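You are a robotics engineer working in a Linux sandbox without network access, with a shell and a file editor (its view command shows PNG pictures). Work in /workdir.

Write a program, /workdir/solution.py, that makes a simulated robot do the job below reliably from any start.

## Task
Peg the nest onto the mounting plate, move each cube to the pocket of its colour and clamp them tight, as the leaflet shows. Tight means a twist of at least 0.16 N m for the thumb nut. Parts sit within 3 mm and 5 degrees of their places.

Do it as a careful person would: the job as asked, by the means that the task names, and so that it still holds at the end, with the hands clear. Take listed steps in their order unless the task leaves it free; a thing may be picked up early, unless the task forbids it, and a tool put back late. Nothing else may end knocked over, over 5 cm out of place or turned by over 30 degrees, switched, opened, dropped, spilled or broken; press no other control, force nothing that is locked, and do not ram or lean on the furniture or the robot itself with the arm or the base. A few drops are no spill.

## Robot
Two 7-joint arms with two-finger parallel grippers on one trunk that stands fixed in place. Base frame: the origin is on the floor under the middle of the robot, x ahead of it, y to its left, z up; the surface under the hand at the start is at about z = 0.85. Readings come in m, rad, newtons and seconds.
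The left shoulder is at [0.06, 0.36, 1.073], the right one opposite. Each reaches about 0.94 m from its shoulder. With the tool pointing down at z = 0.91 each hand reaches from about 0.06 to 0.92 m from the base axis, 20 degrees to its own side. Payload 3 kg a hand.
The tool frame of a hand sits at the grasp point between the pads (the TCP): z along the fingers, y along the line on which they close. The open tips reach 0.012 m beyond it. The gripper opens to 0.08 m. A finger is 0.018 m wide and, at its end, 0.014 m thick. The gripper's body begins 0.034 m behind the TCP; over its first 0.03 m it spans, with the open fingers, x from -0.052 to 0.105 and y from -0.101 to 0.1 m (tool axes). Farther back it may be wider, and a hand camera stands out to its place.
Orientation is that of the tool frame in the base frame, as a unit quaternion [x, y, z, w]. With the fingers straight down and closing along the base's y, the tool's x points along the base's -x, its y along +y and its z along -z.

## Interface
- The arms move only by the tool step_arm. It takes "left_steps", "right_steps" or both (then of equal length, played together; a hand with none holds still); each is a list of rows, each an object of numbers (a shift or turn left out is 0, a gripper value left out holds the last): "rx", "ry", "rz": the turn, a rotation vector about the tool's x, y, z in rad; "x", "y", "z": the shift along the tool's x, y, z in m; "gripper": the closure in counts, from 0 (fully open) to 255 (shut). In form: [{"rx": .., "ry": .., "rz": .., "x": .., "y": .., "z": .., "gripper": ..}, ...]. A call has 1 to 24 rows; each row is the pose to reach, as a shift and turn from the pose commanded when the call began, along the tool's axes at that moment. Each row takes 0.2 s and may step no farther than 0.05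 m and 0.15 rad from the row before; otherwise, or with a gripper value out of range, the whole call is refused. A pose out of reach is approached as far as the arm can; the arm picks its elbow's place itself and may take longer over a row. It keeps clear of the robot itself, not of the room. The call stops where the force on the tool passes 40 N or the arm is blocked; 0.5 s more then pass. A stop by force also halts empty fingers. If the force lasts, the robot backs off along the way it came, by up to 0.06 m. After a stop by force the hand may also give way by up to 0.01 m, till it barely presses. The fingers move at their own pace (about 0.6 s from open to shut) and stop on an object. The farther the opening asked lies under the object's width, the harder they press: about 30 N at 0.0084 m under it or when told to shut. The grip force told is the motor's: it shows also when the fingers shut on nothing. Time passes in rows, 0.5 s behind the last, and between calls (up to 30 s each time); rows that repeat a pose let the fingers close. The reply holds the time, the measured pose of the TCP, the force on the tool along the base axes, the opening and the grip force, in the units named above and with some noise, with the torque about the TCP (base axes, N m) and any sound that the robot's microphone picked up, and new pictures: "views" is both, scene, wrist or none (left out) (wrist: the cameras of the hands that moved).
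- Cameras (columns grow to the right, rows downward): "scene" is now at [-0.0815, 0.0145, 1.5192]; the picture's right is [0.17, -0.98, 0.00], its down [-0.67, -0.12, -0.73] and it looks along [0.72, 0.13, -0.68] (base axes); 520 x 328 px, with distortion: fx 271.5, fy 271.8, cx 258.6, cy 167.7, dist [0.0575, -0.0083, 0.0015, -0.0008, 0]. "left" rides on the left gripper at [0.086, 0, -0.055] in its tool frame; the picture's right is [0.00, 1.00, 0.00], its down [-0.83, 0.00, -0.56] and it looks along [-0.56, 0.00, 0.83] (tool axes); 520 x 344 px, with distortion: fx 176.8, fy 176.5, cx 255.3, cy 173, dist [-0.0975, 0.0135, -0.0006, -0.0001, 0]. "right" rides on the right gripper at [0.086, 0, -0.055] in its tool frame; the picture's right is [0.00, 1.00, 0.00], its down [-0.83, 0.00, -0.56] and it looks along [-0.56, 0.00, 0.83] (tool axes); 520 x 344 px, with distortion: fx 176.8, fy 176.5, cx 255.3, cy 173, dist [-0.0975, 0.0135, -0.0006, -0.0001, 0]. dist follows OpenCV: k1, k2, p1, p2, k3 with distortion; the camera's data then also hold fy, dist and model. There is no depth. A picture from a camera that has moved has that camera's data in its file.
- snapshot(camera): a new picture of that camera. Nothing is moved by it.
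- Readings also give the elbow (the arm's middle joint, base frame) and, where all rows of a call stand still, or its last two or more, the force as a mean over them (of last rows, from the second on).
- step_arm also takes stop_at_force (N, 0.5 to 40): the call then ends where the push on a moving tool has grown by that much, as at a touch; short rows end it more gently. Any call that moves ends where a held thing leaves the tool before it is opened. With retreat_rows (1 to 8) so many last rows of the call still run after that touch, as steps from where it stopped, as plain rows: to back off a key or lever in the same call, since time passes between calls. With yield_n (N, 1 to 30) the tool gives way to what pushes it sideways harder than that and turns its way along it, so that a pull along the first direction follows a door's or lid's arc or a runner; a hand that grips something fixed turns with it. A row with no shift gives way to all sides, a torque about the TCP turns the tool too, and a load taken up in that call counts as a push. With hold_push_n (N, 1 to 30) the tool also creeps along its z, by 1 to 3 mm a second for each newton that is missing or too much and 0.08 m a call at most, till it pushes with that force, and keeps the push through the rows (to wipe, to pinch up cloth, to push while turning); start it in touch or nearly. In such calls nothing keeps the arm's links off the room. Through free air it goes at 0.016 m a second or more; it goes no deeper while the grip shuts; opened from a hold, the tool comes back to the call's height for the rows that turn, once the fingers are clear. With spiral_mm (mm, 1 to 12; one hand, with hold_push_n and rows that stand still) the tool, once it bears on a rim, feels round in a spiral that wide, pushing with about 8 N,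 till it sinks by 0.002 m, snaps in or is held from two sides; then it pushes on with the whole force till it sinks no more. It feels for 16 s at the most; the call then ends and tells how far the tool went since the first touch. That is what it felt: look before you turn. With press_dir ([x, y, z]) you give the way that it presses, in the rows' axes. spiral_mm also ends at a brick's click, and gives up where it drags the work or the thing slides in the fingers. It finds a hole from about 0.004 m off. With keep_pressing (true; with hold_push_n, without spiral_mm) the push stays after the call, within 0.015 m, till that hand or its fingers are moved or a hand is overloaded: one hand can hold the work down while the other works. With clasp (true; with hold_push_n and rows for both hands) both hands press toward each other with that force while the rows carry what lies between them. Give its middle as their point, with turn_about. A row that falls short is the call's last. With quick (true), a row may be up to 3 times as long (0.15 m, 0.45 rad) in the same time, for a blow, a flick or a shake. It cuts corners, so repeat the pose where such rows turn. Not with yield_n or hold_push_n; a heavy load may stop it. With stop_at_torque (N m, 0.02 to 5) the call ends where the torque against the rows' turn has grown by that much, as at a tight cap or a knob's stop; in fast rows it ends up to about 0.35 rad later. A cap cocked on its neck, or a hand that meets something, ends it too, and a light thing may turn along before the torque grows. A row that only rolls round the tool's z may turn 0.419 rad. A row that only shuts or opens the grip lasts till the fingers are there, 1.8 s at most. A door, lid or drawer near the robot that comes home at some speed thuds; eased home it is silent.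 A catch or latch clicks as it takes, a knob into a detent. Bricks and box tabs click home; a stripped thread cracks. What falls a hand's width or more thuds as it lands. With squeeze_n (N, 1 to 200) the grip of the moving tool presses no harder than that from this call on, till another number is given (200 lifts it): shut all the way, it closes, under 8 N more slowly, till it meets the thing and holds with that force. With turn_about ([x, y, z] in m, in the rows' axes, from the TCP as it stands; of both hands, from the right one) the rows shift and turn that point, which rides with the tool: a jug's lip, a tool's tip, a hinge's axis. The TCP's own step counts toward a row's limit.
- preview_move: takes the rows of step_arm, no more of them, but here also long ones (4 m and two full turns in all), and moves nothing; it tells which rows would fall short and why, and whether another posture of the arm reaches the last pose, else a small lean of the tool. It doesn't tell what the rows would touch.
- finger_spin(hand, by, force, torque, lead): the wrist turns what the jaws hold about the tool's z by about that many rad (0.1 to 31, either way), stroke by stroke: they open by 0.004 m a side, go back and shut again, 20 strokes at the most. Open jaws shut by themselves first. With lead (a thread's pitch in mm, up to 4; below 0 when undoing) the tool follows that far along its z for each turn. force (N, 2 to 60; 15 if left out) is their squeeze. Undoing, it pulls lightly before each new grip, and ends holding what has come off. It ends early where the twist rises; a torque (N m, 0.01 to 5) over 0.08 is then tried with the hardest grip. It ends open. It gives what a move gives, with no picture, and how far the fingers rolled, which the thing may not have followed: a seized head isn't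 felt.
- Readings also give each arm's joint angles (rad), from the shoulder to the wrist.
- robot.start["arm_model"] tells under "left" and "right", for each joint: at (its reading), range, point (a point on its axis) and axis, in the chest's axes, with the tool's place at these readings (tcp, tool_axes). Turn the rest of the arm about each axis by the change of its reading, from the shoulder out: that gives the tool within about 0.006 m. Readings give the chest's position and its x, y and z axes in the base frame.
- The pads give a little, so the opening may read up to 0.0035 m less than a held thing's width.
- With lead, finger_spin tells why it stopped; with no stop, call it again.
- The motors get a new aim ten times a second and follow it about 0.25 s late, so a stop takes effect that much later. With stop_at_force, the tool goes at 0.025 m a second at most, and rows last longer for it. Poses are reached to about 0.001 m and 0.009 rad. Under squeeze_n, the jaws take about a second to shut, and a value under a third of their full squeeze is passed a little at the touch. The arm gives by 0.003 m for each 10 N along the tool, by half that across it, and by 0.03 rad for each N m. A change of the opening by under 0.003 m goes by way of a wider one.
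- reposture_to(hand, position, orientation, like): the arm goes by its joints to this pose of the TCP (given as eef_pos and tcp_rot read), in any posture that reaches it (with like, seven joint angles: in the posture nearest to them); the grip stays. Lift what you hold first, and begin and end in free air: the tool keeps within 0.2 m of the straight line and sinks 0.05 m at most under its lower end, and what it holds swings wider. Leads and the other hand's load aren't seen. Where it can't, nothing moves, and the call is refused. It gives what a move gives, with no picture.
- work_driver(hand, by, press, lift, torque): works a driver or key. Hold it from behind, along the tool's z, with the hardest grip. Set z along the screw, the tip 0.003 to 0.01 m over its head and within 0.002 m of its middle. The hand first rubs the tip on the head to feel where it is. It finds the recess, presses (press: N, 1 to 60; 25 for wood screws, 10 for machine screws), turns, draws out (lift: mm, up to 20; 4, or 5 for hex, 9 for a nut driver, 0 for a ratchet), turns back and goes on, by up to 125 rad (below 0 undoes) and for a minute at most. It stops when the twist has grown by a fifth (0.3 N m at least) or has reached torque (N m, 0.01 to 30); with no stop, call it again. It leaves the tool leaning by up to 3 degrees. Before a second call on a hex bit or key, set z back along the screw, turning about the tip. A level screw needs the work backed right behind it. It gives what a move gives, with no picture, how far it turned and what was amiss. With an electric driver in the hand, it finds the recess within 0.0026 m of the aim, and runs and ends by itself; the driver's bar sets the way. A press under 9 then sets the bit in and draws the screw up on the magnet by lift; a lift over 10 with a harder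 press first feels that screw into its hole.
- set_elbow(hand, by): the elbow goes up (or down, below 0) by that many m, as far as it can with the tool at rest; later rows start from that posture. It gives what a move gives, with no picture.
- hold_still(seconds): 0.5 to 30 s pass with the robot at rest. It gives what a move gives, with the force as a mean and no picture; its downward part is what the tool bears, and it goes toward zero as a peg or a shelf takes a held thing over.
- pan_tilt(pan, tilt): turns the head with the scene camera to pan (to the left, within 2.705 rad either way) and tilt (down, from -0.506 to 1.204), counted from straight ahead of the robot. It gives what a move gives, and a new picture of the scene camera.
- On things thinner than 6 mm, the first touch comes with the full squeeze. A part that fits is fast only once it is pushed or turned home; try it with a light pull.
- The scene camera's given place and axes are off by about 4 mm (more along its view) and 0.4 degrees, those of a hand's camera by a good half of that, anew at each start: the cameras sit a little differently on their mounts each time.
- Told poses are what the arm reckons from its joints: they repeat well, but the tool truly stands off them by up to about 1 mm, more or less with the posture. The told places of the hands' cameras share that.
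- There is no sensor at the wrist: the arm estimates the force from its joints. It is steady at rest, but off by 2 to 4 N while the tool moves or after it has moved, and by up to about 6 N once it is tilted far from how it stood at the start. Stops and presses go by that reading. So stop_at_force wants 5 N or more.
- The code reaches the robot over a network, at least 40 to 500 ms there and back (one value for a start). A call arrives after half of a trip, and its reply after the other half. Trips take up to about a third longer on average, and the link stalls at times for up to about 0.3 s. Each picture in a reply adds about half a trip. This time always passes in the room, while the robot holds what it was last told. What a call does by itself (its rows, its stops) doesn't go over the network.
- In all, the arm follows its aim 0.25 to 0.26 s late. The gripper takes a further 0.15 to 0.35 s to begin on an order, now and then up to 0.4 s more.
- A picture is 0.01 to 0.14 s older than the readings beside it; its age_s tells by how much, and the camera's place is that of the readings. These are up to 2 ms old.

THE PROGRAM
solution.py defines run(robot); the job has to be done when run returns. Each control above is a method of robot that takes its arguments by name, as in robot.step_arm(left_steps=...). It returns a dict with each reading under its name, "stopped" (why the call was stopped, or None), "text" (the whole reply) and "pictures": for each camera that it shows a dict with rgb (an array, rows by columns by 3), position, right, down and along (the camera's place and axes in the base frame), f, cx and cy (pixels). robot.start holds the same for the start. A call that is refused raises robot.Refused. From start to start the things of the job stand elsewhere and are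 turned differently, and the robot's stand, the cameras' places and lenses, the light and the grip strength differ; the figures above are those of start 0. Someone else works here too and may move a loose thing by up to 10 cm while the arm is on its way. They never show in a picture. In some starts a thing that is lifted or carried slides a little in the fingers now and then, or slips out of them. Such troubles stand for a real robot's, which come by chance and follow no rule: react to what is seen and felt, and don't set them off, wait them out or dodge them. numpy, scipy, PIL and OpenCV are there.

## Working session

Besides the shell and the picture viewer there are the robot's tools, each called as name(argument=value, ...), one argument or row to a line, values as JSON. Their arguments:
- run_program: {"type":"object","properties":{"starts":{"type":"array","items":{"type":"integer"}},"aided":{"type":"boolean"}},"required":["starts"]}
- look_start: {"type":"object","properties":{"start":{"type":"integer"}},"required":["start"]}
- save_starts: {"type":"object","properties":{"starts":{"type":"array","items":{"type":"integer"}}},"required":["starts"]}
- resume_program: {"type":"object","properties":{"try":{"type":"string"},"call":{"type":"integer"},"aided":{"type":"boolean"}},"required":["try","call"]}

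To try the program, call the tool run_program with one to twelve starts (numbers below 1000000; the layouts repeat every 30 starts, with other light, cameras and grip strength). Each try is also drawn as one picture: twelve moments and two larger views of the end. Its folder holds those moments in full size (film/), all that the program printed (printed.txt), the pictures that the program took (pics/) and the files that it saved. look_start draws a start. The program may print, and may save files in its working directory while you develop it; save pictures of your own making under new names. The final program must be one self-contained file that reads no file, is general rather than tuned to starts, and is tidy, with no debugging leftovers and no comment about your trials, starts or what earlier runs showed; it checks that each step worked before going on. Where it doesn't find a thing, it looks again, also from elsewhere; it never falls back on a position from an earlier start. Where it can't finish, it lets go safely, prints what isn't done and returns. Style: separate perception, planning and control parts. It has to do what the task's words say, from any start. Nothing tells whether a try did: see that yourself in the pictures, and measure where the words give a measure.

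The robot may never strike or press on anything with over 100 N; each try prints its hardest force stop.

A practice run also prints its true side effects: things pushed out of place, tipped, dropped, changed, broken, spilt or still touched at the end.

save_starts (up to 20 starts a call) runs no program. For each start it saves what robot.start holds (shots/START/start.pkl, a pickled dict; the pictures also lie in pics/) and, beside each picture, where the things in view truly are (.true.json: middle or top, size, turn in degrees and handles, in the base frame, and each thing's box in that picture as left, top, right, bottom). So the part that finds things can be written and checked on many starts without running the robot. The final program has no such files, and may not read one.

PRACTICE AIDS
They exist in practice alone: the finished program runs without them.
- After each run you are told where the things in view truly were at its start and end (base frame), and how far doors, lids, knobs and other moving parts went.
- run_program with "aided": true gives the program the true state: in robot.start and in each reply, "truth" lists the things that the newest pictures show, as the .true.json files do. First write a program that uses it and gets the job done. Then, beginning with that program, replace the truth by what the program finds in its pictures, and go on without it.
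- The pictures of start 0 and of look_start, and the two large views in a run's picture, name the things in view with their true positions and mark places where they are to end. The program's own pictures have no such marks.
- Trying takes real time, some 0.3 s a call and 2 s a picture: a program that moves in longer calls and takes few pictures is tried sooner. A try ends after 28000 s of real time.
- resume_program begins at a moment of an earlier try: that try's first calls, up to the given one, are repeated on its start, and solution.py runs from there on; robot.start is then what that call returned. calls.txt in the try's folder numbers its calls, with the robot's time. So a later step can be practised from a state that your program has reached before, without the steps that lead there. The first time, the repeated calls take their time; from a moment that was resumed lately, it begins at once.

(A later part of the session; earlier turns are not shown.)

```bash
cd /workdir; grep -n -E "fit |PRINT|calib|STOP|Trace" runs/018_start48/log.txt | cut -c1-210 | tail -n +22 | head -230
```

```text
44:   fit cross clamp (0.6742 0.3612 0.8520 y41.6 t0.3) d [ 2.5  0.9 -0. ] q 0.84/0.99 n208  v1 err [-0.9 -3.7 -2. ] dyaw -0.4 truetilt 0
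45:   fit cross clamp (0.6851 0.3595 0.8518 y29.6 t0.1) d [ 0.7  1.4 -0.2] q 0.26/0.67 n208  v1 err [10.1 -5.6 -2.2] dyaw -12.4 truetilt 0
46:   fit cross clamp (0.6609 0.3649 0.8525 y29.1 t0.4) d [ 0.3 -2.3  0.5] q 0.23/0.66 n211  v1 err [-14.1  -0.   -1.5] dyaw -12.9 truetilt 0
47:   fit cross clamp (0.6753 0.3474 0.8519 y55.6 t0.2) d [-2.5 -0.2 -0.1] q 0.21/0.67 n208  v1 err [  0.3 -17.6  -2.1] dyaw 13.6 truetilt 0
48:   fit thumb nut (0.5284 0.3496 0.8494 y-0.0 t14.1) d [-0.6  2.6 -0.6] q 0.94/0.97 n68  v1 err [ 1.5 -2.3 -0.9] dyaw 1.0 truetilt 0
53:   fit mounting plate (0.6147 -0.0005 0.8653 y-0.4 t0.1) d [-0.   0.8  0.3] q 0.98/1.00 n135  v1 
54:   fit mounting plate (0.6951 -0.1049 0.8652 y-15.1 t0.1) d [-3.3  2.3  0.2] q 0.38/0.84 n82  v1 
55:   fit mounting plate (0.7083 0.1068 0.8638 y-12.9 t0.1) d [-0.9 -0.4 -1.2] q 0.10/0.77 n100  v1 
56:   fit mounting plate (0.7092 -0.1113 0.8654 y-1.8 t0.0) d [-3.5  2.   0.4] q 0.30/1.00 n69  v1 
61:   fit mounting plate (0.6133 -0.0020 0.8656 y-0.2 t0.0) d [0.6 1.4 0.6] q 0.97/1.00 n139  v1 
62:   fit mounting plate (0.6698 0.1190 0.8628 y-3.0 t0.0) d [ 5.1  2.4 -2.2] q 0.26/0.56 n83  v1 
63:   fit mounting plate (0.6199 -0.1126 0.8675 y8.0 t0.0) d [ 2.6 -2.1  2.5] q 0.17/0.36 n135  v1 
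64:   fit mounting plate (0.6848 -0.1143 0.8674 y5.4 t0.0) d [-1.  -2.9  2.4] q 0.23/1.00 n100  v1 
69:   fit mounting plate (0.6136 -0.0018 0.8661 y-0.2 t0.0) d [-3.2 -0.5  1.1] q 0.96/1.00 n135  v1 
70:   fit mounting plate (0.7079 -0.0026 0.8650 y-0.4 t0.0) d [-2.9 -1.2  0. ] q 0.33/0.61 n104  v1 
71:   fit mounting plate (0.7126 -0.1119 0.8663 y-2.7 t0.0) d [ 1.9 -0.5  1.3] q 0.28/0.94 n55  v1 
72:   fit mounting plate (0.7056 0.1096 0.8656 y6.8 t0.1) d [-5.2 -1.1  0.6] q 0.29/0.35 n84  v1 
77:   fit mounting plate (0.6140 -0.0041 0.8660 y-0.3 t0.2) d [ 1.2 -0.8  1. ] q 0.94/0.84 n140  v1 
78:   fit mounting plate (0.7169 -0.0522 0.8625 y1.8 t0.1) d [ 0.1 -0.9 -2.5] q 0.22/0.87 n133  v1 
79:   fit mounting plate (0.7206 0.0126 0.8599 y-0.1 t0.2) d [ 3.8  1.9 -5.1] q 0.22/0.64 n117  v1 
80:   fit mounting plate (0.7179 -0.0183 0.8621 y0.9 t0.0) d [ 1.1  1.  -2.9] q 0.21/0.68 n126  v1 
85:   fit mounting plate (0.6166 -0.0039 0.8661 y-0.4 t0.1) d [1.8 1.4 1.1] q 0.89/0.96 n140  v1 
86:   fit mounting plate (0.7260 -0.1096 0.8748 y11.9 t0.2) d [-0.9  4.7  9.8] q 0.19/1.00 n69  v1 
87:   fit mounting plate (0.6804 0.1091 0.8639 y-2.3 t0.0) d [ 1.7 -1.6 -1.1] q 0.19/0.87 n125  v1 
88:   fit mounting plate (0.6400 0.1094 0.8625 y-12.3 t0.2) d [ 0.6  3.7 -2.5] q 0.29/0.98 n119  v1 
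89:   calib 5 [-0.0014 -0.0005  0.0025 -0.0057  0.001   0.0005] (0.6152 -0.0023 0.8644 y-0.3 t0.0)
97:   fit mounting plate (0.6157 -0.0008 0.8580 y-0.3 t0.1) d [ 3.5  2.5 -7. ] q 1.00/0.99 n132  v1 
98:   fit mounting plate (0.6584 -0.1031 0.8643 y1.0 t0.0) d [ 0.3  0.2 -0.7] q 0.32/0.62 n112  v1 
99:   fit mounting plate (0.5304 0.0948 0.8686 y-12.3 t0.1) d [ 1.  -3.9  3.6] q 0.25/0.93 n119  v1 
100:   fit mounting plate (0.7019 0.1077 0.8629 y-1.8 t0.3) d [ 1.2  4.4 -2.1] q 0.28/0.63 n94  v1 
105:   fit mounting plate (0.6146 -0.0030 0.8579 y-0.3 t0.1) d [ 4.4 -1.7 -7.1] q 1.00/1.00 n132  v1 
106:   fit mounting plate (0.6574 0.0991 0.8646 y-0.8 t0.0) d [-0.8 -1.5 -0.4] q 0.34/0.92 n125  v1 
107:   fit mounting plate (0.5680 0.0998 0.8620 y0.0 t0.1) d [ 3.8  1.1 -3. ] q 0.31/0.94 n130  v1 
108:   fit mounting plate (0.5328 0.1028 0.8694 y-15.7 t0.0) d [2.6 0.2 4.4] q 0.29/1.00 n116  v1 
113:   fit mounting plate (0.6135 -0.0019 0.8580 y-0.2 t0.0) d [ 1.3 -0.6 -7. ] q 1.00/1.00 n132  v1 
114:   fit mounting plate (0.7056 -0.0015 0.8637 y1.1 t0.0) d [-0.6 -2.2 -1.3] q 0.32/0.79 n101  v1 
115:   fit mounting plate (0.6188 -0.1062 0.8712 y8.8 t0.2) d [0.3 4.4 6.2] q 0.23/0.97 n85  v1 
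116:   fit mounting plate (0.7107 0.0436 0.8605 y-1.6 t0.1) d [ 0.5  2.9 -4.5] q 0.26/0.93 n102  v1 
121:   fit mounting plate (0.6133 -0.0030 0.8580 y-0.3 t0.1) d [ 1.1 -5.7 -7. ] q 1.00/1.00 n132  v1 
122:   fit mounting plate (0.7057 0.0026 0.8653 y-0.8 t0.1) d [-2.5 -0.   0.3] q 0.31/0.58 n126  v1 
123:   fit mounting plate (0.7103 -0.0314 0.8647 y-2.2 t0.1) d [ 0.2 -0.  -0.3] q 0.27/0.87 n110  v1 
124:   fit mounting plate (0.6646 0.1034 0.8709 y-7.6 t0.2) d [-2.1 -1.5  5.9] q 0.19/0.98 n115  v1 
129:   fit mounting plate (0.6118 -0.0013 0.8581 y-0.3 t0.1) d [-4.4 -1.9 -6.9] q 1.00/1.00 n132  v1 
130:   fit mounting plate (0.5482 -0.1170 0.8666 y-4.7 t0.0) d [-3.8 -2.2  1.6] q 0.38/0.99 n65  v1 
131:   fit mounting plate (0.7190 -0.0683 0.8660 y14.2 t0.0) d [-1.4  0.6  1. ] q 0.12/1.00 n135  v1 
132:   fit mounting plate (0.7166 -0.0831 0.8707 y7.3 t0.0) d [-0.8  2.3  5.7] q 0.20/1.00 n123  v1 
133:   calib 5 [ 0.0007  0.0012 -0.0055 -0.001  -0.0003  0.0006] (0.6137 -0.0014 0.8631 y-0.3 t0.0)
138:   fit nest (0.6008 0.1716 0.8626 y-49.9 t0.4) d [ 1.5 -0.6  7.4] q 0.82/1.00 n266 any v1 err [ 2.1 -2.4 -0.9] dyaw 0.1 truetilt 1
139:   fit cross clamp (0.6773 0.3646 0.8538 y40.7 t0.8) d [3.1 3.4 1.8] q 0.84/0.98 n174  v1 err [ 2.1 -0.3 -0.2] dyaw -1.3 truetilt 0
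140:   fit thumb nut (0.5293 0.3554 0.8503 y0.7 t32.0) d [0.9 5.8 0.9] q 0.58/0.93 n87  v1 err [ 1.8  1.2 -0.9] dyaw 1.7 truetilt 0
145:   fit nest (0.5986 0.1707 0.8627 y-50.1 t1.2) d [-2.2 -0.9  0.2] q 0.86/0.90 n232 any v1 err [ 0.2 -2.6 -0.8] dyaw -0.1 truetilt 1
146:   fit nest (0.5993 0.1718 0.8650 y-50.1 t0.9) d [0.7 1.  2.3] q 0.79/0.98 n497 any v2 err [ 0.5 -1.6  1.5] dyaw -0.1 truetilt 1
160:   fit nest (0.6154 -0.0028 0.9125 y-0.6 t0.6) d [ 0.1  0.1 -0.8] q 0.96/1.00 n258 inhand v1 err [ 2.  -1.6  1. ] dyaw -0.6 truetilt 1
174:   fit nest (0.6157 -0.0023 0.8649 y-0.4 t0.5) d [ 0.6  0.1 -0.1] q 0.97/1.00 n232 seated v1 err [ 1.9 -1.6  0.4] dyaw -0.4 truetilt 0
182:   fit blue cube (0.7250 -0.1456 0.8493 y72.1 t0.0) d [ 2.8 -0.3 -0.4] q 0.84/1.00 n171  v1 err [ 0.9 -0.6 -0.7] dyaw -0.9 truetilt 0
183:   fit blue cube (0.7458 -0.3932 0.8481 y67.3 t0.0) d [ 3.1 -3.  -1.4] q 0.80/0.00 n64  v1 err [-0.2 -4.2 -1.9] dyaw 1.3 truetilt 0
188:   fit blue cube (0.7245 -0.1455 0.8496 y72.1 t0.0) d [-0.5  0.1  0.3] q 0.89/1.00 n147  v1 err [ 0.5 -0.5 -0.4] dyaw -0.9 truetilt 0
189:   fit blue cube (0.7245 -0.1460 0.8498 y72.1 t1.1) d [ 0.  -0.5  0.2] q 0.95/1.00 n318 any v2 err [ 0.6 -0.5 -0.2] dyaw -0.9 truetilt 0
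203:   fit blue cube (0.6517 0.0328 0.9189 y90.1 t0.3) d [ 0.8 -0.   1.1] q 0.84/1.00 n179 inhand v1 err [-0.2 -1.1  0.9] dyaw 0.1 truetilt 0
204:   fit nest (0.6140 -0.0012 0.8649 y-0.3 t0.5) d [-1.7  1.1  0. ] q 0.92/0.99 n301 inplace v1 err [ 0.2 -0.5  0.4] dyaw -0.3 truetilt 0
218:   fit blue cube (0.6506 0.0337 0.8709 y89.1 t0.7) d [ 0.9 -0.4  0. ] q 0.87/1.00 n140 seated v1 err [ 0.5 -1.  -0.1] dyaw -0.9 truetilt 0
223:   fit blue cube (0.7465 -0.3900 0.8492 y65.5 t0.0) d [ 3.8  0.3 -0.3] q 0.89/1.00 n171  v1 err [ 0.5 -1.  -0.8] dyaw -0.5 truetilt 0
228:   fit blue cube (0.7459 -0.3895 0.8494 y65.8 t0.0) d [-0.6  0.4  0.2] q 0.97/1.00 n140  v1 err [-0.1 -0.5 -0.6] dyaw -0.2 truetilt 0
229:   fit red cube (0.5191 -0.3121 0.8488 y-2.0 t0.1) d [ 0.8  1.8 -0.7] q 0.91/1.00 n57  v1 err [-1.9  1.9 -1.2] dyaw -0.0 truetilt 0
230:   fit white cube (0.5998 -0.3870 0.8505 y55.3 t0.0) d [2.4 0.7 0.7] q 0.86/1.00 n119  v1 err [-0.2 -1.   0.5] dyaw 0.3 truetilt 0
231:   fit blue cube (0.7460 -0.3896 0.8500 y65.7 t0.7) d [ 0.1 -0.   0.6] q 0.93/1.00 n318 any v2 err [-0.2 -0.9 -0. ] dyaw -0.3 truetilt 0
247:   fit blue cube (0.5789 0.0343 0.9176 y89.8 t0.5) d [ 0.5 -0.6  0.1] q 0.92/1.00 n178 inhand v1 err [ 1.  -0.5  0.6] dyaw -0.2 truetilt 0
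248:   fit nest (0.6149 -0.0016 0.8648 y-0.2 t0.5) d [ 0.9 -0.4 -0.1] q 0.83/0.99 n265 inplace v1 err [ 1.1 -0.9  0.3] dyaw -0.2 truetilt 0
262:   fit blue cube (0.5797 0.0340 0.8710 y89.9 t0.6) d [0.1 0.  0.2] q 0.87/1.00 n147 seated v1 err [ 0.7 -1.2  0. ] dyaw -0.1 truetilt 0
267:   fit red cube (0.5211 -0.3152 0.8503 y-2.4 t0.0) d [ 2.  -3.1  1.5] q 0.96/1.00 n133  v1 err [ 0.1 -1.2  0.3] dyaw -0.4 truetilt 0
268:   fit white cube (0.6007 -0.3888 0.8499 y54.5 t0.0) d [ 0.8 -1.8 -0.6] q 0.88/1.00 n74  v1 err [ 0.7 -2.8 -0.1] dyaw -0.5 truetilt 0
273:   fit red cube (0.5213 -0.3151 0.8499 y-2.8 t0.0) d [ 0.2  0.1 -0.4] q 0.87/1.00 n147  v1 err [ 0.3 -1.1 -0.1] dyaw -0.8 truetilt 0
274:   fit white cube (0.6000 -0.3884 0.8498 y55.1 t0.1) d [-0.7  0.4 -0.2] q 0.96/1.00 n188  v1 err [-0.  -2.4 -0.2] dyaw 0.1 truetilt 0
275:   fit red cube (0.5216 -0.3154 0.8501 y-2.9 t0.6) d [ 0.3 -0.2  0.2] q 0.91/1.00 n280 any v2 err [ 0.4 -1.2  0.1] dyaw -0.9 truetilt 0
289:   fit red cube (0.6512 -0.0376 0.9187 y-0.6 t1.1) d [0.2 0.2 0.7] q 0.93/1.00 n178 inhand v1 err [ 0.1 -1.1  0.7] dyaw -0.6 truetilt 1
290:   fit nest (0.6143 -0.0003 0.8649 y-0.3 t0.5) d [-0.6  1.3  0.1] q 1.00/1.00 n81 inplace v1 err [-0.6  0.4  0.4] dyaw -0.3 truetilt 0
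304:   fit red cube (0.6503 -0.0362 0.8711 y-0.2 t0.7) d [ 0.6 -0.3  0.2] q 0.89/1.00 n140 seated v1 err [ 0.3 -0.9  0.1] dyaw -0.2 truetilt 0
309:   fit white cube (0.6000 -0.3875 0.8502 y55.0 t0.1) d [0.  0.9 0.5] q 0.83/1.00 n180  v1 err [-0.  -1.5  0.2] dyaw -0.0 truetilt 0
314:   fit white cube (0.6002 -0.3879 0.8506 y54.9 t0.1) d [ 0.3 -0.5  0.4] q 0.96/1.00 n147  v1 err [ 0.2 -2.   0.6] dyaw -0.1 truetilt 0
315:   fit white cube (0.6001 -0.3879 0.8500 y55.1 t1.4) d [-0.1  0.  -0.6] q 0.90/1.00 n327 any v2 err [ 0.5 -1.4  0. ] dyaw 0.1 truetilt 0
329:   fit white cube (0.5790 -0.0364 0.9202 y89.4 t0.9) d [ 0.1 -0.9  0.9] q 0.99/0.77 n179 inhand v1 err [-0.1 -1.8  1.2] dyaw -0.6 truetilt 2
330:   fit nest (0.6152 -0.0007 0.8649 y-0.0 t0.5) d [ 0.9 -0.4 -0. ] q 1.00/0.97 n31 inplace v1 err [0.3 0.  0.4] dyaw -0.0 truetilt 0
331:PRINT Trying again: the white cube has shifted in the fingers
339:   fit white cube (0.5822 -0.0362 0.9187 y-0.5 t0.5) d [ 2.1  0.  -0.5] q 0.60/0.51 n178 inhand v1 err [ 1.  -0.3  0.7] dyaw -0.5 truetilt 0
340:   fit white cube (0.5825 -0.0361 0.9131 y-0.1 t0.5) d [ 2.4  0.1 -6. ] q 0.53/0.34 n165 inhand v1 err [ 1.2 -0.1 -4.9] dyaw -0.1 truetilt 0
341:   fit white cube (0.5811 -0.0360 0.9196 y-0.3 t1.6) d [1.  0.2 0.4] q 0.60/0.52 n181 inhand v1 err [ 0.8 -0.1  1.6] dyaw -0.3 truetilt 0
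342:   fit white cube (0.5796 -0.0355 0.9146 y-0.3 t1.0) d [-0.5  0.7 -4.6] q 0.46/0.34 n170 inhand v1 err [-1.   0.5 -3.4] dyaw -0.3 truetilt 0
343:   fit white cube (0.5832 -0.0360 0.9212 y-0.2 t14.0) d [3.2 0.2 2.1] q 0.45/0.42 n200 inhand v1 err [-3.8 -0.1  2.5] dyaw -0.2 truetilt 0
344:   fit white cube (0.5785 -0.0361 0.9170 y-0.1 t14.2) d [-1.6  0.1 -2.1] q 0.50/0.46 n158 inhand v1 err [ 3.7 -0.1 -1.7] dyaw -0.1 truetilt 0
345:   fit white cube (0.5825 -0.0362 0.9184 y-0.7 t1.1) d [ 2.5 -0.  -0.7] q 0.61/0.50 n178 inhand v1 err [ 1.1 -0.3  0.4] dyaw -0.7 truetilt 0
346:   fit white cube (0.5774 -0.0362 0.9158 y-0.1 t3.1) d [-2.7  0.  -3.4] q 0.32/0.30 n180 inhand v1 err [-5.  -0.2 -2.3] dyaw -0.1 truetilt 0
347:   fit white cube (0.5828 -0.0361 0.9106 y-0.1 t1.0) d [ 2.7  0.1 -8.6] q 0.38/0.31 n165 inhand v1 err [ 1.3 -0.1 -7.4] dyaw -0.1 truetilt 0
348:   fit white cube (0.5823 -0.0351 0.9142 y-0.5 t10.6) d [ 2.3  1.1 -4.9] q 0.39/0.26 n174 inhand v1 err [-3.2  1.  -4.2] dyaw -0.5 truetilt 0
349:   fit white cube (0.5798 -0.0358 0.9160 y-0.2 t12.4) d [-0.3  0.4 -3.2] q 0.48/0.45 n159 inhand v1 err [ 4.2  0.2 -2.6] dyaw -0.2 truetilt 0
350:   fit white cube (0.5823 -0.0357 0.9206 y-0.1 t6.5) d [2.3 0.5 1.4] q 0.45/0.47 n192 inhand v1 err [-1.5  0.4  2.4] dyaw -0.1 truetilt 0
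351:   fit white cube (0.5806 -0.0362 0.9227 y-0.3 t8.9) d [0.5 0.  3.5] q 0.35/0.72 n183 inhand v1 err [ 3.4 -0.3  4.4] dyaw -0.3 truetilt 0
352:   fit white cube (0.5762 -0.0364 0.9172 y-0.1 t10.3) d [-3.9 -0.2 -2. ] q 0.35/0.25 n193 inhand v1 err [-9.2 -0.5 -1.2] dyaw -0.1 truetilt 0
353:   fit white cube (0.5798 -0.0358 0.9159 y-0.2 t12.4) d [-0.3  0.4 -3.2] q 0.48/0.45 n159 inhand v1 err [ 4.2  0.2 -2.6] dyaw -0.2 truetilt 0
354:   fit white cube (0.5830 -0.0361 0.9129 y-0.1 t1.4) d [ 2.9  0.1 -6.3] q 0.55/0.33 n164 inhand v1 err [ 1.3 -0.2 -5.1] dyaw -0.1 truetilt 0
355:   fit white cube (0.5791 -0.0347 0.9096 y-0.5 t2.8) d [-1.   1.5 -9.5] q 0.27/0.25 n168 inhand v1 err [-3.2  1.5 -8.4] dyaw -0.5 truetilt 0
356:   fit white cube (0.5881 -0.0361 0.9113 y-0.2 t10.1) d [ 8.   0.1 -7.9] q 0.47/0.28 n161 inhand v1 err [ 2.7 -0.2 -7.1] dyaw -0.2 truetilt 0
357:   fit white cube (0.5785 -0.0361 0.9170 y-0.1 t14.2) d [-1.6  0.1 -2.1] q 0.50/0.46 n158 inhand v1 err [ 3.7 -0.1 -1.7] dyaw -0.1 truetilt 0
358:   fit white cube (0.5748 -0.0362 0.9186 y-0.2 t13.3) d [-5.3  0.  -0.6] q 0.31/0.24 n205 inhand v1 err [-11.9  -0.2  -0.1] dyaw -0.2 truetilt 0
359:   fit white cube (0.5779 -0.0362 0.9160 y-0.3 t7.4) d [-2.2  0.  -3.2] q 0.42/0.40 n171 inhand v1 err [ 0.1 -0.2 -2.3] dyaw -0.3 truetilt 0
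360:   fit white cube (0.5830 -0.0361 0.9056 y-0.2 t1.3) d [  2.9   0.1 -13.5] q 0.31/0.25 n165 inhand v1 err [  1.4  -0.1 -12.4] dyaw -0.2 truetilt 0
361:   fit white cube (0.5831 -0.0361 0.9084 y-0.2 t1.5) d [  3.    0.1 -10.7] q 0.34/0.27 n161 inhand v1 err [ 1.4 -0.2 -9.6] dyaw -0.2 truetilt 0
362:   fit white cube (0.5750 -0.0357 0.9040 y-0.3 t0.2) d [ -5.1   0.5 -15.1] q 0.14/0.18 n173 inhand v1 err [ -5.9   0.3 -14. ] dyaw -0.3 truetilt 0
363:   fit white cube (0.5842 -0.0350 0.9093 y-0.4 t14.5) d [ 4.1  1.2 -9.8] q 0.17/0.20 n174 inhand v1 err [-3.   1.1 -9.5] dyaw -0.4 truetilt 0
364:   fit white cube (0.5785 -0.0361 0.9156 y-0.2 t7.1) d [-1.5  0.1 -3.6] q 0.44/0.40 n170 inhand v1 err [ 0.6 -0.1 -2.6] dyaw -0.2 truetilt 0
365:   fit white cube (0.5883 -0.0363 0.9120 y-0.1 t13.8) d [ 8.2 -0.1 -7.1] q 0.46/0.26 n169 inhand v1 err [ 1.3 -0.4 -6.7] dyaw -0.1 truetilt 0
366:   fit white cube (0.5831 -0.0367 0.9133 y0.1 t6.7) d [ 3.  -0.5 -5.9] q 0.49/0.40 n156 inhand v1 err [ 5.  -0.8 -4.9] dyaw 0.1 truetilt 0
367:   fit white cube (0.5719 -0.0363 0.9071 y-0.2 t7.2) d [ -8.2  -0.1 -12. ] q 0.23/0.15 n187 inhand v1 err [-12.3  -0.4 -11.1] dyaw -0.2 truetilt 0
368:   fit white cube (0.5781 -0.0360 0.9131 y-0.1 t6.5) d [-2.   0.2 -6.1] q 0.25/0.35 n164 inhand v1 err [-0.1 -0.  -5.1] dyaw -0.1 truetilt 0
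369:   fit white cube (0.5794 -0.0357 0.9034 y-0.3 t9.8) d [ -0.7   0.5 -15.8] q 0.15/0.15 n175 inhand v1 err [ -5.8   0.3 -15. ] dyaw -0.3 truetilt 0
370:   fit white cube (0.5784 -0.0360 0.9129 y-0.2 t6.2) d [-1.6  0.2 -6.2] q 0.27/0.35 n164 inhand v1 err [ 0.1 -0.  -5.2] dyaw -0.2 truetilt 0
371:   fit white cube (0.5857 -0.0359 0.9071 y-0.5 t11.4) d [  5.6   0.3 -12.1] q 0.20/0.21 n166 inhand v1 err [ -0.3   0.1 -11.4] dyaw -0.5 truetilt 0
372:   fit white cube (0.5846 -0.0372 0.9122 y0.3 t3.6) d [ 4.6 -1.  -6.9] q 0.54/0.39 n158 inhand v1 err [ 5.2 -1.3 -5.8] dyaw 0.3 truetilt 0
373:   fit white cube (0.5737 -0.0360 0.9038 y-0.3 t11.1) d [ -6.3   0.2 -15.3] q 0.32/0.13 n186 inhand v1 err [-12.1  -0.1 -14.6] dyaw -0.3 truetilt 0
374:   fit white cube (0.5748 -0.0360 0.9046 y-0.1 t11.6) d [ -5.3   0.2 -14.6] q 0.20/0.23 n161 inhand v1 err [ -1.2   0.  -13.9] dyaw -0.1 truetilt 0
< truncated lines 121-129 >
... 0.8718 y-32.7 t1.1) d [ 0.5  0.8 -8.3] q 0.23/0.64 n165 inhand v1 err [-0.8  1.2 -7.2] dyaw -0.7 truetilt 1
391:   fit white cube (0.5577 -0.3628 0.8707 y-32.4 t0.2) d [ 1.7 -0.9 -9.3] q 0.34/0.66 n159 inhand v1 err [ 0.8 -0.9 -8.3] dyaw -0.4 truetilt 1
392:   fit white cube (0.5542 -0.3602 0.8746 y-32.5 t7.3) d [-1.8  1.8 -5.4] q 0.13/0.55 n180 inhand v1 err [-5.4  3.7 -4.6] dyaw -0.5 truetilt 1
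393:   fit white cube (0.5546 -0.3612 0.8825 y-32.3 t6.6) d [-1.4  0.7  2.4] q 0.56/0.97 n188 inhand v1 err [ 0.1 -0.7  3.3] dyaw -0.3 truetilt 1
394:   fit white cube (0.5581 -0.3632 0.8800 y-32.4 t2.0) d [ 2.1 -1.2 -0.1] q 0.70/0.81 n181 inhand v1 err [ 0.4 -0.7  1. ] dyaw -0.4 truetilt 1
395:   fit white cube (0.5557 -0.3620 0.8828 y-32.3 t10.3) d [-0.3 -0.1  2.7] q 0.38/1.00 n179 inhand v1 err [ 2.5 -2.4  3.4] dyaw -0.3 truetilt 1
396:   fit white cube (0.5525 -0.3597 0.8810 y-32.3 t13.2) d [-3.5  2.2  0.9] q 0.16/0.58 n206 inhand v1 err [-9.3  5.3  1.3] dyaw -0.3 truetilt 1
397:   fit white cube (0.5546 -0.3612 0.8825 y-32.3 t6.6) d [-1.3  0.8  2.4] q 0.56/0.97 n188 inhand v1 err [ 0.1 -0.7  3.3] dyaw -0.3 truetilt 1
398:   fit white cube (0.5582 -0.3633 0.8798 y-32.6 t2.0) d [ 2.2 -1.4 -0.3] q 0.69/0.80 n179 inhand v1 err [ 0.5 -0.9  0.8] dyaw -0.6 truetilt 1
399:   fit white cube (0.5553 -0.3600 0.8701 y-32.9 t0.4) d [ -0.7   2.  -10. ] q 0.19/0.55 n166 inhand v1 err [-1.7  2.1 -8.9] dyaw -0.9 truetilt 1
400:   fit white cube (0.5599 -0.3647 0.8779 y-32.2 t7.5) d [ 3.9 -2.7 -2.2] q 0.43/0.71 n177 inhand v1 err [ 0.2 -0.9 -1.3] dyaw -0.2 truetilt 1
401:   fit white cube (0.5546 -0.3612 0.8825 y-32.3 t6.6) d [-1.4  0.8  2.4] q 0.56/0.97 n188 inhand v1 err [ 0.1 -0.7  3.3] dyaw -0.3 truetilt 1
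402:   fit white cube (0.5527 -0.3597 0.8777 y-32.3 t16.0) d [-3.3  2.2 -2.3] q 0.18/0.52 n197 inhand v1 err [-10.2   6.   -2.2] dyaw -0.3 truetilt 1
403:   fit white cube (0.5555 -0.3616 0.8746 y-32.5 t6.2) d [-0.5  0.4 -5.5] q 0.33/0.80 n165 inhand v1 err [ 0.8 -1.  -4.6] dyaw -0.5 truetilt 1
404:   fit white cube (0.5578 -0.3629 0.8667 y-32.4 t0.0) d [  1.8  -0.9 -13.3] q 0.29/0.54 n166 inhand v1 err [  0.8  -0.9 -12.3] dyaw -0.4 truetilt 1
405:   fit white cube (0.5577 -0.3628 0.8707 y-32.4 t0.2) d [ 1.8 -0.9 -9.4] q 0.33/0.66 n160 inhand v1 err [ 0.8 -0.9 -8.3] dyaw -0.4 truetilt 1
406:   fit white cube (0.5554 -0.3623 0.8616 y-32.2 t0.4) d [ -0.6  -0.3 -18.4] q 0.18/0.40 n166 inhand v1 err [ -1.6  -0.4 -17.4] dyaw -0.2 truetilt 1
407:   fit white cube (0.5558 -0.3618 0.8740 y-32.5 t14.2) d [-0.2  0.1 -6.1] q 0.15/0.53 n179 inhand v1 err [-6.4  3.4 -5.8] dyaw -0.5 truetilt 1
408:   fit white cube (0.5581 -0.3631 0.8789 y-32.5 t0.1) d [ 2.1 -1.2 -1.1] q 0.42/0.81 n165 inhand v1 err [ 1.1 -1.1 -0.1] dyaw -0.5 truetilt 1
409:   fit white cube (0.5584 -0.3634 0.8701 y-32.5 t1.4) d [ 2.4 -1.5 -9.9] q 0.35/0.63 n160 inhand v1 err [ 0.9 -1.  -8.9] dyaw -0.5 truetilt 1
410:   fit white cube (0.5554 -0.3617 0.8797 y-32.0 t9.0) d [-0.6  0.3 -0.4] q 0.46/0.97 n172 inhand v1 err [ 1.8 -1.7  0.3] dyaw -0.0 truetilt 1
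411:   fit white cube (0.5527 -0.3599 0.8732 y-32.4 t14.5) d [-3.3  2.1 -6.9] q 0.21/0.44 n190 inhand v1 err [-9.5  5.5 -6.6] dyaw -0.4 truetilt 1
412:   fit white cube (0.5552 -0.3614 0.8742 y-32.5 t6.8) d [-0.8  0.6 -5.9] q 0.33/0.79 n165 inhand v1 err [ 0.7 -1.  -5. ] dyaw -0.5 truetilt 1
413:   fit white cube (0.5573 -0.3626 0.8637 y-32.5 t13.3) d [  1.3  -0.6 -16.4] q 0.18/0.39 n176 inhand v1 err [ -4.6   2.4 -16. ] dyaw -0.5 truetilt 1
414:   fit white cube (0.5558 -0.3619 0.8739 y-32.5 t6.4) d [-0.2  0.1 -6.1] q 0.34/0.79 n165 inhand v1 err [ 1.1 -1.4 -5.2] dyaw -0.5 truetilt 1
415:   fit white cube (0.5574 -0.3626 0.8608 y-32.4 t0.9) d [  1.4  -0.6 -19.2] q 0.27/0.40 n167 inhand v1 err [  0.7  -0.8 -18.2] dyaw -0.4 truetilt 1
416:   fit white cube (0.5579 -0.3630 0.8801 y-32.7 t0.8) d [ 1.9 -1.1  0. ] q 0.80/0.82 n179 inhand v1 err [ 0.6 -0.8  1.1] dyaw -0.7 truetilt 1
417:   fit white cube (0.5539 -0.3601 0.8670 y-32.3 t15.6) d [ -2.1   1.8 -13.1] q 0.31/0.36 n191 inhand v1 err [ -8.8   5.5 -12.9] dyaw -0.3 truetilt 1
418:   fit white cube (0.5576 -0.3628 0.8680 y-32.5 t0.3) d [  1.6  -0.9 -12. ] q 0.30/0.54 n164 inhand v1 err [  0.8  -0.9 -11. ] dyaw -0.5 truetilt 1
435:   fit white cube (0.5549 -0.3633 0.8505 y-32.2 t0.0) d [-0.5 -0.8 -0.3] q 0.83/1.00 n171  v1 err [-0.  -1.3  0.5] dyaw -0.2 truetilt 0
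440:   fit white cube (0.5552 -0.3638 0.8503 y-32.2 t0.0) d [ 0.2 -0.5 -0.1] q 0.92/1.00 n140  v1 err [ 0.2 -1.8  0.3] dyaw -0.2 truetilt 0
441:   fit white cube (0.5551 -0.3638 0.8500 y-32.1 t1.3) d [-0.1 -0.  -0.3] q 0.91/1.00 n311 any v2 err [ 0.4 -1.3  0. ] dyaw -0.1 truetilt 0
455:   fit white cube (0.5804 -0.0361 0.9192 y-0.5 t0.9) d [ 0.1 -0.1  1.1] q 1.00/0.78 n177 inhand v1 err [ 0.5 -1.5  1.2] dyaw -0.5 truetilt 2
456:   fit nest (0.6153 -0.0008 0.8648 y-0.1 t0.5) d [ 0.1 -0.1 -0. ] q 1.00/0.95 n31 inplace v1 err [ 0.4 -0.1  0.3] dyaw -0.1 truetilt 0
457:PRINT Trying again: the white cube has shifted in the fingers
465:   fit white cube (0.5820 -0.0359 0.9180 y-90.2 t0.9) d [ 2.   0.2 -0.5] q 0.72/0.52 n179 inhand v1 err [ 0.7 -0.8 -0. ] dyaw -0.2 truetilt 1
466:   fit white cube (0.5825 -0.0359 0.9115 y-90.4 t1.3) d [ 2.5  0.2 -7. ] q 0.54/0.34 n164 inhand v1 err [ 0.9 -0.8 -6.5] dyaw -0.4 truetilt 1
467:   fit white cube (0.5828 -0.0359 0.9192 y-90.0 t2.4) d [2.8 0.3 0.8] q 0.66/0.55 n182 inhand v1 err [ 0.7 -0.7  1.2] dyaw -0.0 truetilt 1
468:   fit white cube (0.5804 -0.0359 0.9125 y-90.4 t1.7) d [ 0.4  0.2 -5.9] q 0.47/0.37 n165 inhand v1 err [ 0.2 -0.8 -5.5] dyaw -0.4 truetilt 1
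469:   fit white cube (0.5832 -0.0359 0.9202 y-90.5 t14.2) d [3.2 0.2 1.8] q 0.47/0.43 n193 inhand v1 err [-4.  -0.7  1.4] dyaw -0.5 truetilt 1
470:   fit white cube (0.5784 -0.0360 0.9207 y-90.2 t5.8) d [-1.6  0.1  2.3] q 0.51/0.65 n189 inhand v1 err [-0.1 -0.9  2.6] dyaw -0.2 truetilt 1
471:   fit white cube (0.5820 -0.0360 0.9180 y-90.4 t0.9) d [ 2.   0.2 -0.5] q 0.73/0.51 n179 inhand v1 err [ 0.7 -0.8 -0. ] dyaw -0.4 truetilt 1
472:   fit white cube (0.5761 -0.0359 0.9147 y-90.5 t2.5) d [-3.9  0.3 -3.7] q 0.32/0.31 n179 inhand v1 err [-6.  -0.7 -3.3] dyaw -0.5 truetilt 1
473:   fit white cube (0.5826 -0.0359 0.9114 y-90.4 t1.5) d [ 2.6  0.2 -7. ] q 0.55/0.34 n164 inhand v1 err [ 1.  -0.8 -6.6] dyaw -0.4 truetilt 1
474:   fit white cube (0.5812 -0.0353 0.9133 y-90.9 t11.3) d [ 1.2  0.9 -5.1] q 0.30/0.25 n175 inhand v1 err [-4.7  0.  -5.2] dyaw -0.9 truetilt 1
475:   fit white cube (0.5795 -0.0356 0.9146 y-90.5 t13.4) d [-0.5  0.6 -3.8] q 0.48/0.45 n154 inhand v1 err [ 4.3 -0.4 -4.1] dyaw -0.5 truetilt 1
476:   fit white cube (0.5820 -0.0355 0.9196 y-90.5 t5.0) d [2.  0.7 1.2] q 0.52/0.51 n189 inhand v1 err [-1.2 -0.1  1.5] dyaw -0.5 truetilt 1
477:   fit white cube (0.5821 -0.0366 0.9207 y-90.0 t7.9) d [ 2.1 -0.5  2.3] q 0.32/0.74 n166 inhand v1 err [ 4.5 -1.5  2.5] dyaw -0.0 truetilt 1
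478:   fit white cube (0.5755 -0.0361 0.9156 y-90.3 t8.7) d [-4.5  0.  -2.8] q 0.33/0.25 n191 inhand v1 err [-9.3 -1.  -2.6] dyaw -0.3 truetilt 1
479:   fit white cube (0.5796 -0.0355 0.9145 y-90.5 t13.2) d [-0.4  0.6 -3.9] q 0.48/0.45 n154 inhand v1 err [ 4.3 -0.4 -4.1] dyaw -0.5 truetilt 1
480:   fit white cube (0.5825 -0.0359 0.9114 y-90.4 t1.4) d [ 2.5  0.2 -7. ] q 0.55/0.34 n163 inhand v1 err [ 0.9 -0.8 -6.6] dyaw -0.4 truetilt 1
481:   fit white cube (0.5783 -0.0348 0.9061 y-90.9 t0.8) d [ -1.7   1.3 -12.3] q 0.22/0.24 n164 inhand v1 err [ -2.9   0.5 -11.9] dyaw -0.9 truetilt 1
482:   fit white cube (0.5879 -0.0362 0.9098 y-90.3 t10.5) d [ 7.9 -0.  -8.6] q 0.41/0.30 n163 inhand v1 err [ 2.4 -1.  -8.6] dyaw -0.3 truetilt 1
483:   fit white cube (0.5788 -0.0358 0.9153 y-90.4 t14.4) d [-1.2  0.4 -3.2] q 0.48/0.45 n160 inhand v1 err [ 4.  -0.7 -3.5] dyaw -0.4 truetilt 1
484:   fit white cube (0.5747 -0.0361 0.9166 y-90.3 t12.0) d [-5.3  0.1 -1.8] q 0.32/0.24 n195 inhand v1 err [-11.5  -0.9  -1.9] dyaw -0.3 truetilt 1
485:   fit white cube (0.5777 -0.0360 0.9141 y-90.4 t5.8) d [-2.3  0.2 -4.3] q 0.58/0.39 n164 inhand v1 err [-0.8 -0.8 -4. ] dyaw -0.4 truetilt 1
486:   fit white cube (0.5831 -0.0360 0.9029 y-90.2 t2.1) d [  3.1   0.2 -15.5] q 0.31/0.24 n162 inhand v1 err [  1.2  -0.8 -15.1] dyaw -0.2 truetilt 1
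487:   fit white cube (0.5826 -0.0359 0.9114 y-90.4 t1.5) d [ 2.6  0.2 -7. ] q 0.55/0.34 n164 inhand v1 err [ 1.  -0.8 -6.6] dyaw -0.4 truetilt 1
488:   fit white cube (0.5710 -0.0359 0.9052 y-90.4 t1.6) d [ -9.    0.2 -13.3] q 0.25/0.20 n173 inhand v1 err [ -9.3  -0.7 -12.8] dyaw -0.4 truetilt 1
489:   fit white cube (0.5813 -0.0356 0.9102 y-90.4 t13.3) d [ 1.3  0.6 -8.3] q 0.15/0.23 n177 inhand v1 err [-5.5 -0.3 -8.5] dyaw -0.4 truetilt 1
490:   fit white cube (0.5781 -0.0359 0.9139 y-90.4 t5.7) d [-1.9  0.3 -4.5] q 0.57/0.39 n164 inhand v1 err [-0.4 -0.7 -4.2] dyaw -0.4 truetilt 1
491:   fit white cube (0.5887 -0.0360 0.9102 y-90.5 t13.8) d [ 8.7  0.1 -8.3] q 0.45/0.25 n164 inhand v1 err [ 1.8 -0.8 -8.6] dyaw -0.5 truetilt 1
492:   fit white cube (0.5805 -0.0363 0.9139 y-90.3 t12.2) d [ 0.5 -0.2 -4.6] q 0.47/0.45 n155 inhand v1 err [ 4.7 -1.2 -4.7] dyaw -0.3 truetilt 1
493:   fit white cube (0.5706 -0.0365 0.9095 y-90.2 t7.6) d [-9.4 -0.3 -8.9] q 0.22/0.18 n190 inhand v1 err [-13.7  -1.3  -8.7] dyaw -0.2 truetilt 1
494:   fit white cube (0.5768 -0.0360 0.9131 y-90.2 t7.4) d [-3.2  0.1 -5.3] q 0.37/0.37 n164 inhand v1 err [-1.  -0.8 -5.1] dyaw -0.2 truetilt 1
495:   fit white cube (0.5825 -0.0356 0.9055 y-90.8 t13.3) d [  2.5   0.6 -12.9] q 0.18/0.18 n171 inhand v1 err [ -4.3  -0.3 -13.2] dyaw -0.8 truetilt 1
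496:   fit white cube (0.5777 -0.0359 0.9134 y-90.3 t6.5) d [-2.2  0.2 -5. ] q 0.36/0.38 n166 inhand v1 err [-0.5 -0.7 -4.8] dyaw -0.3 truetilt 1
497:   fit white cube (0.5851 -0.0359 0.9025 y-90.3 t7.6) d [  5.1   0.2 -15.9] q 0.23/0.22 n164 inhand v1 err [  0.8  -0.6 -15.7] dyaw -0.3 truetilt 1
498:   fit white cube (0.5850 -0.0369 0.9104 y-89.9 t3.8) d [ 5.  -0.8 -8.1] q 0.59/0.40 n159 inhand v1 err [ 5.7 -1.9 -7.7] dyaw 0.1 truetilt 1
499:   fit white cube (0.5727 -0.0362 0.9061 y-90.2 t12.3) d [ -7.3  -0.  -12.3] q 0.31/0.15 n191 inhand v1 err [-13.7  -1.  -12.5] dyaw -0.2 truetilt 1
500:   fit white cube (0.5766 -0.0361 0.9065 y-90.3 t6.6) d [ -3.4   0.  -11.9] q 0.22/0.29 n160 inhand v1 err [ -1.6  -0.9 -11.7] dyaw -0.3 truetilt 1
501:PRINT Trying again: the white cube does not lie in the fingers as it should
509:   fit white cube (0.5581 -0.4239 0.8789 y-129.4 t0.3) d [ 2.  -1.5 -0.4] q 0.84/0.96 n178 inhand v1 err [-0.  -0.8  0.9] dyaw -0.4 truetilt 0
526:   fit white cube (0.5549 -0.4222 0.8501 y-129.2 t0.0) d [-0.6  0.2 -0.4] q 0.86/1.00 n171  v1 err [-0.1 -1.2  0.1] dyaw -0.2 truetilt 0
531:   fit white cube (0.5551 -0.4227 0.8506 y-129.3 t0.1) d [ 0.2 -0.5  0.5] q 0.98/1.00 n147  v1 err [ 0.1 -1.8  0.6] dyaw -0.3 truetilt 0
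532:   fit white cube (0.5555 -0.4222 0.8499 y-129.1 t0.6) d [ 0.4  0.6 -0.7] q 0.92/1.00 n311 any v2 err [ 0.3 -1.3 -0.1] dyaw -0.1 truetilt 0
548:   fit white cube (0.5793 -0.0369 0.9217 y-89.7 t0.3) d [ 0.9 -1.2  1. ] q 0.99/0.74 n179 inhand v1 err [ 0.5 -1.9  0.7] dyaw -0.7 truetilt 0
549:   fit nest (0.6153 -0.0011 0.8648 y-0.2 t0.5) d [-0.  -0.3 -0. ] q 1.00/0.99 n31 inplace v1 err [ 0.4 -0.4  0.3] dyaw -0.2 truetilt 0
550:PRINT Trying again: the white cube has shifted in the fingers
558:   fit white cube (0.5809 -0.0363 0.9187 y-179.4 t0.1) d [2.1 0.4 0. ] q 0.79/0.54 n178 inhand v1 err [ 0.9 -0.3  0.7] dyaw -0.4 truetilt 0
559:   fit white cube (0.5813 -0.0364 0.9129 y-179.7 t0.5) d [ 2.5  0.3 -5.9] q 0.56/0.36 n165 inhand v1 err [ 1.  -0.4 -5.1] dyaw -0.7 truetilt 0
560:   fit white cube (0.5809 -0.0363 0.9187 y-179.4 t0.1) d [2.1 0.4 0. ] q 0.79/0.54 n178 inhand v1 err [ 0.9 -0.3  0.7] dyaw -0.4 truetilt 0
561:   fit white cube (0.5782 -0.0371 0.9144 y-179.5 t1.6) d [-0.6 -0.4 -4.3] q 0.39/0.39 n170 inhand v1 err [-1.1 -1.1 -3.6] dyaw -0.5 truetilt 0
562:   fit white cube (0.5841 -0.0365 0.9179 y-179.6 t12.8) d [ 5.3  0.2 -0.8] q 0.46/0.45 n188 inhand v1 err [-1.4 -0.4 -0.7] dyaw -0.6 truetilt 0
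563:   fit white cube (0.5763 -0.0361 0.9179 y-179.5 t15.6) d [-2.5  0.6 -0.8] q 0.55/0.50 n155 inhand v1 err [ 3. -0. -1.] dyaw -0.5 truetilt 0
564:   fit white cube (0.5781 -0.0364 0.9148 y-179.6 t5.7) d [-0.7  0.3 -3.9] q 0.58/0.42 n166 inhand v1 err [ 0.6 -0.3 -3.3] dyaw -0.6 truetilt 0
565:   fit white cube (0.5778 -0.0364 0.9145 y-179.7 t3.8) d [-1.   0.3 -4.2] q 0.31/0.33 n178 inhand v1 err [-3.9 -0.3 -3.5] dyaw -0.7 truetilt 0
566:   fit white cube (0.5812 -0.0364 0.9088 y-179.8 t0.5) d [ 2.4  0.3 -9.9] q 0.34/0.32 n160 inhand v1 err [ 1.  -0.4 -9.2] dyaw -0.8 truetilt 0
567:   fit white cube (0.5789 -0.0370 0.9149 y-179.3 t11.6) d [ 0.1 -0.3 -3.8] q 0.33/0.28 n183 inhand v1 err [-6.1 -1.1 -3.6] dyaw -0.3 truetilt 0
568:   fit white cube (0.5786 -0.0359 0.9160 y-179.4 t12.6) d [-0.2  0.8 -2.7] q 0.55/0.47 n158 inhand v1 err [ 4.   0.2 -2.6] dyaw -0.4 truetilt 0
569:   fit white cube (0.5824 -0.0365 0.9180 y-179.7 t4.0) d [ 3.6  0.2 -0.8] q 0.61/0.51 n179 inhand v1 err [ 0.6 -0.4 -0.1] dyaw -0.7 truetilt 0
570:   fit white cube (0.5782 -0.0368 0.9215 y-179.9 t9.7) d [-0.6 -0.1  2.8] q 0.37/0.71 n182 inhand v1 err [ 2.4 -0.8  3.1] dyaw -0.9 truetilt 0
571:   fit white cube (0.5752 -0.0366 0.9166 y-179.6 t11.4) d [-3.6  0.1 -2.1] q 0.32/0.27 n193 inhand v1 err [-9.7 -0.6 -1.9] dyaw -0.6 truetilt 0
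572:   fit white cube (0.5785 -0.0360 0.9161 y-179.4 t12.8) d [-0.4  0.7 -2.6] q 0.55/0.47 n158 inhand v1 err [ 4.   0.1 -2.5] dyaw -0.4 truetilt 0
573:   fit white cube (0.5814 -0.0364 0.9128 y-179.7 t0.7) d [ 2.6  0.3 -5.9] q 0.56/0.35 n165 inhand v1 err [ 1.1 -0.4 -5.2] dyaw -0.7 truetilt 0
574:   fit white cube (0.5777 -0.0353 0.9056 y179.9 t0.9) d [ -1.2   1.4 -13.1] q 0.22/0.25 n164 inhand v1 err [ -2.7   0.8 -12.4] dyaw -1.1 truetilt 0
575:   fit white cube (0.5886 -0.0366 0.9106 y-179.6 t12.7) d [ 9.7  0.1 -8.1] q 0.50/0.28 n161 inhand v1 err [ 3.1 -0.6 -8. ] dyaw -0.6 truetilt 0
576:   fit white cube (0.5780 -0.0362 0.9164 y-179.5 t13.3) d [-0.8  0.5 -2.3] q 0.52/0.48 n157 inhand v1 err [ 3.8 -0.1 -2.2] dyaw -0.5 truetilt 0
577:   fit white cube (0.5747 -0.0367 0.9173 y-179.7 t13.7) d [-4.1  0.  -1.4] q 0.31/0.27 n203 inhand v1 err [-11.2  -0.7  -1.4] dyaw -0.7 truetilt 0
578:   fit white cube (0.5778 -0.0364 0.9150 y-179.6 t5.8) d [-1.   0.3 -3.7] q 0.57/0.42 n170 inhand v1 err [ 0.3 -0.3 -3.1] dyaw -0.6 truetilt 0
579:   fit white cube (0.5813 -0.0364 0.9042 y-179.7 t0.5) d [  2.5   0.3 -14.5] q 0.29/0.26 n166 inhand v1 err [  1.   -0.4 -13.8] dyaw -0.7 truetilt 0
580:   fit white cube (0.5814 -0.0364 0.9081 y-179.6 t0.8) d [  2.6   0.3 -10.7] q 0.36/0.31 n160 inhand v1 err [ 1.1 -0.4 -9.9] dyaw -0.6 truetilt 0
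581:   fit white cube (0.5702 -0.0370 0.9055 y-179.8 t1.5) d [ -8.6  -0.3 -13.2] q 0.24/0.20 n178 inhand v1 err [ -9.1  -1.1 -12.5] dyaw -0.8 truetilt 0
```

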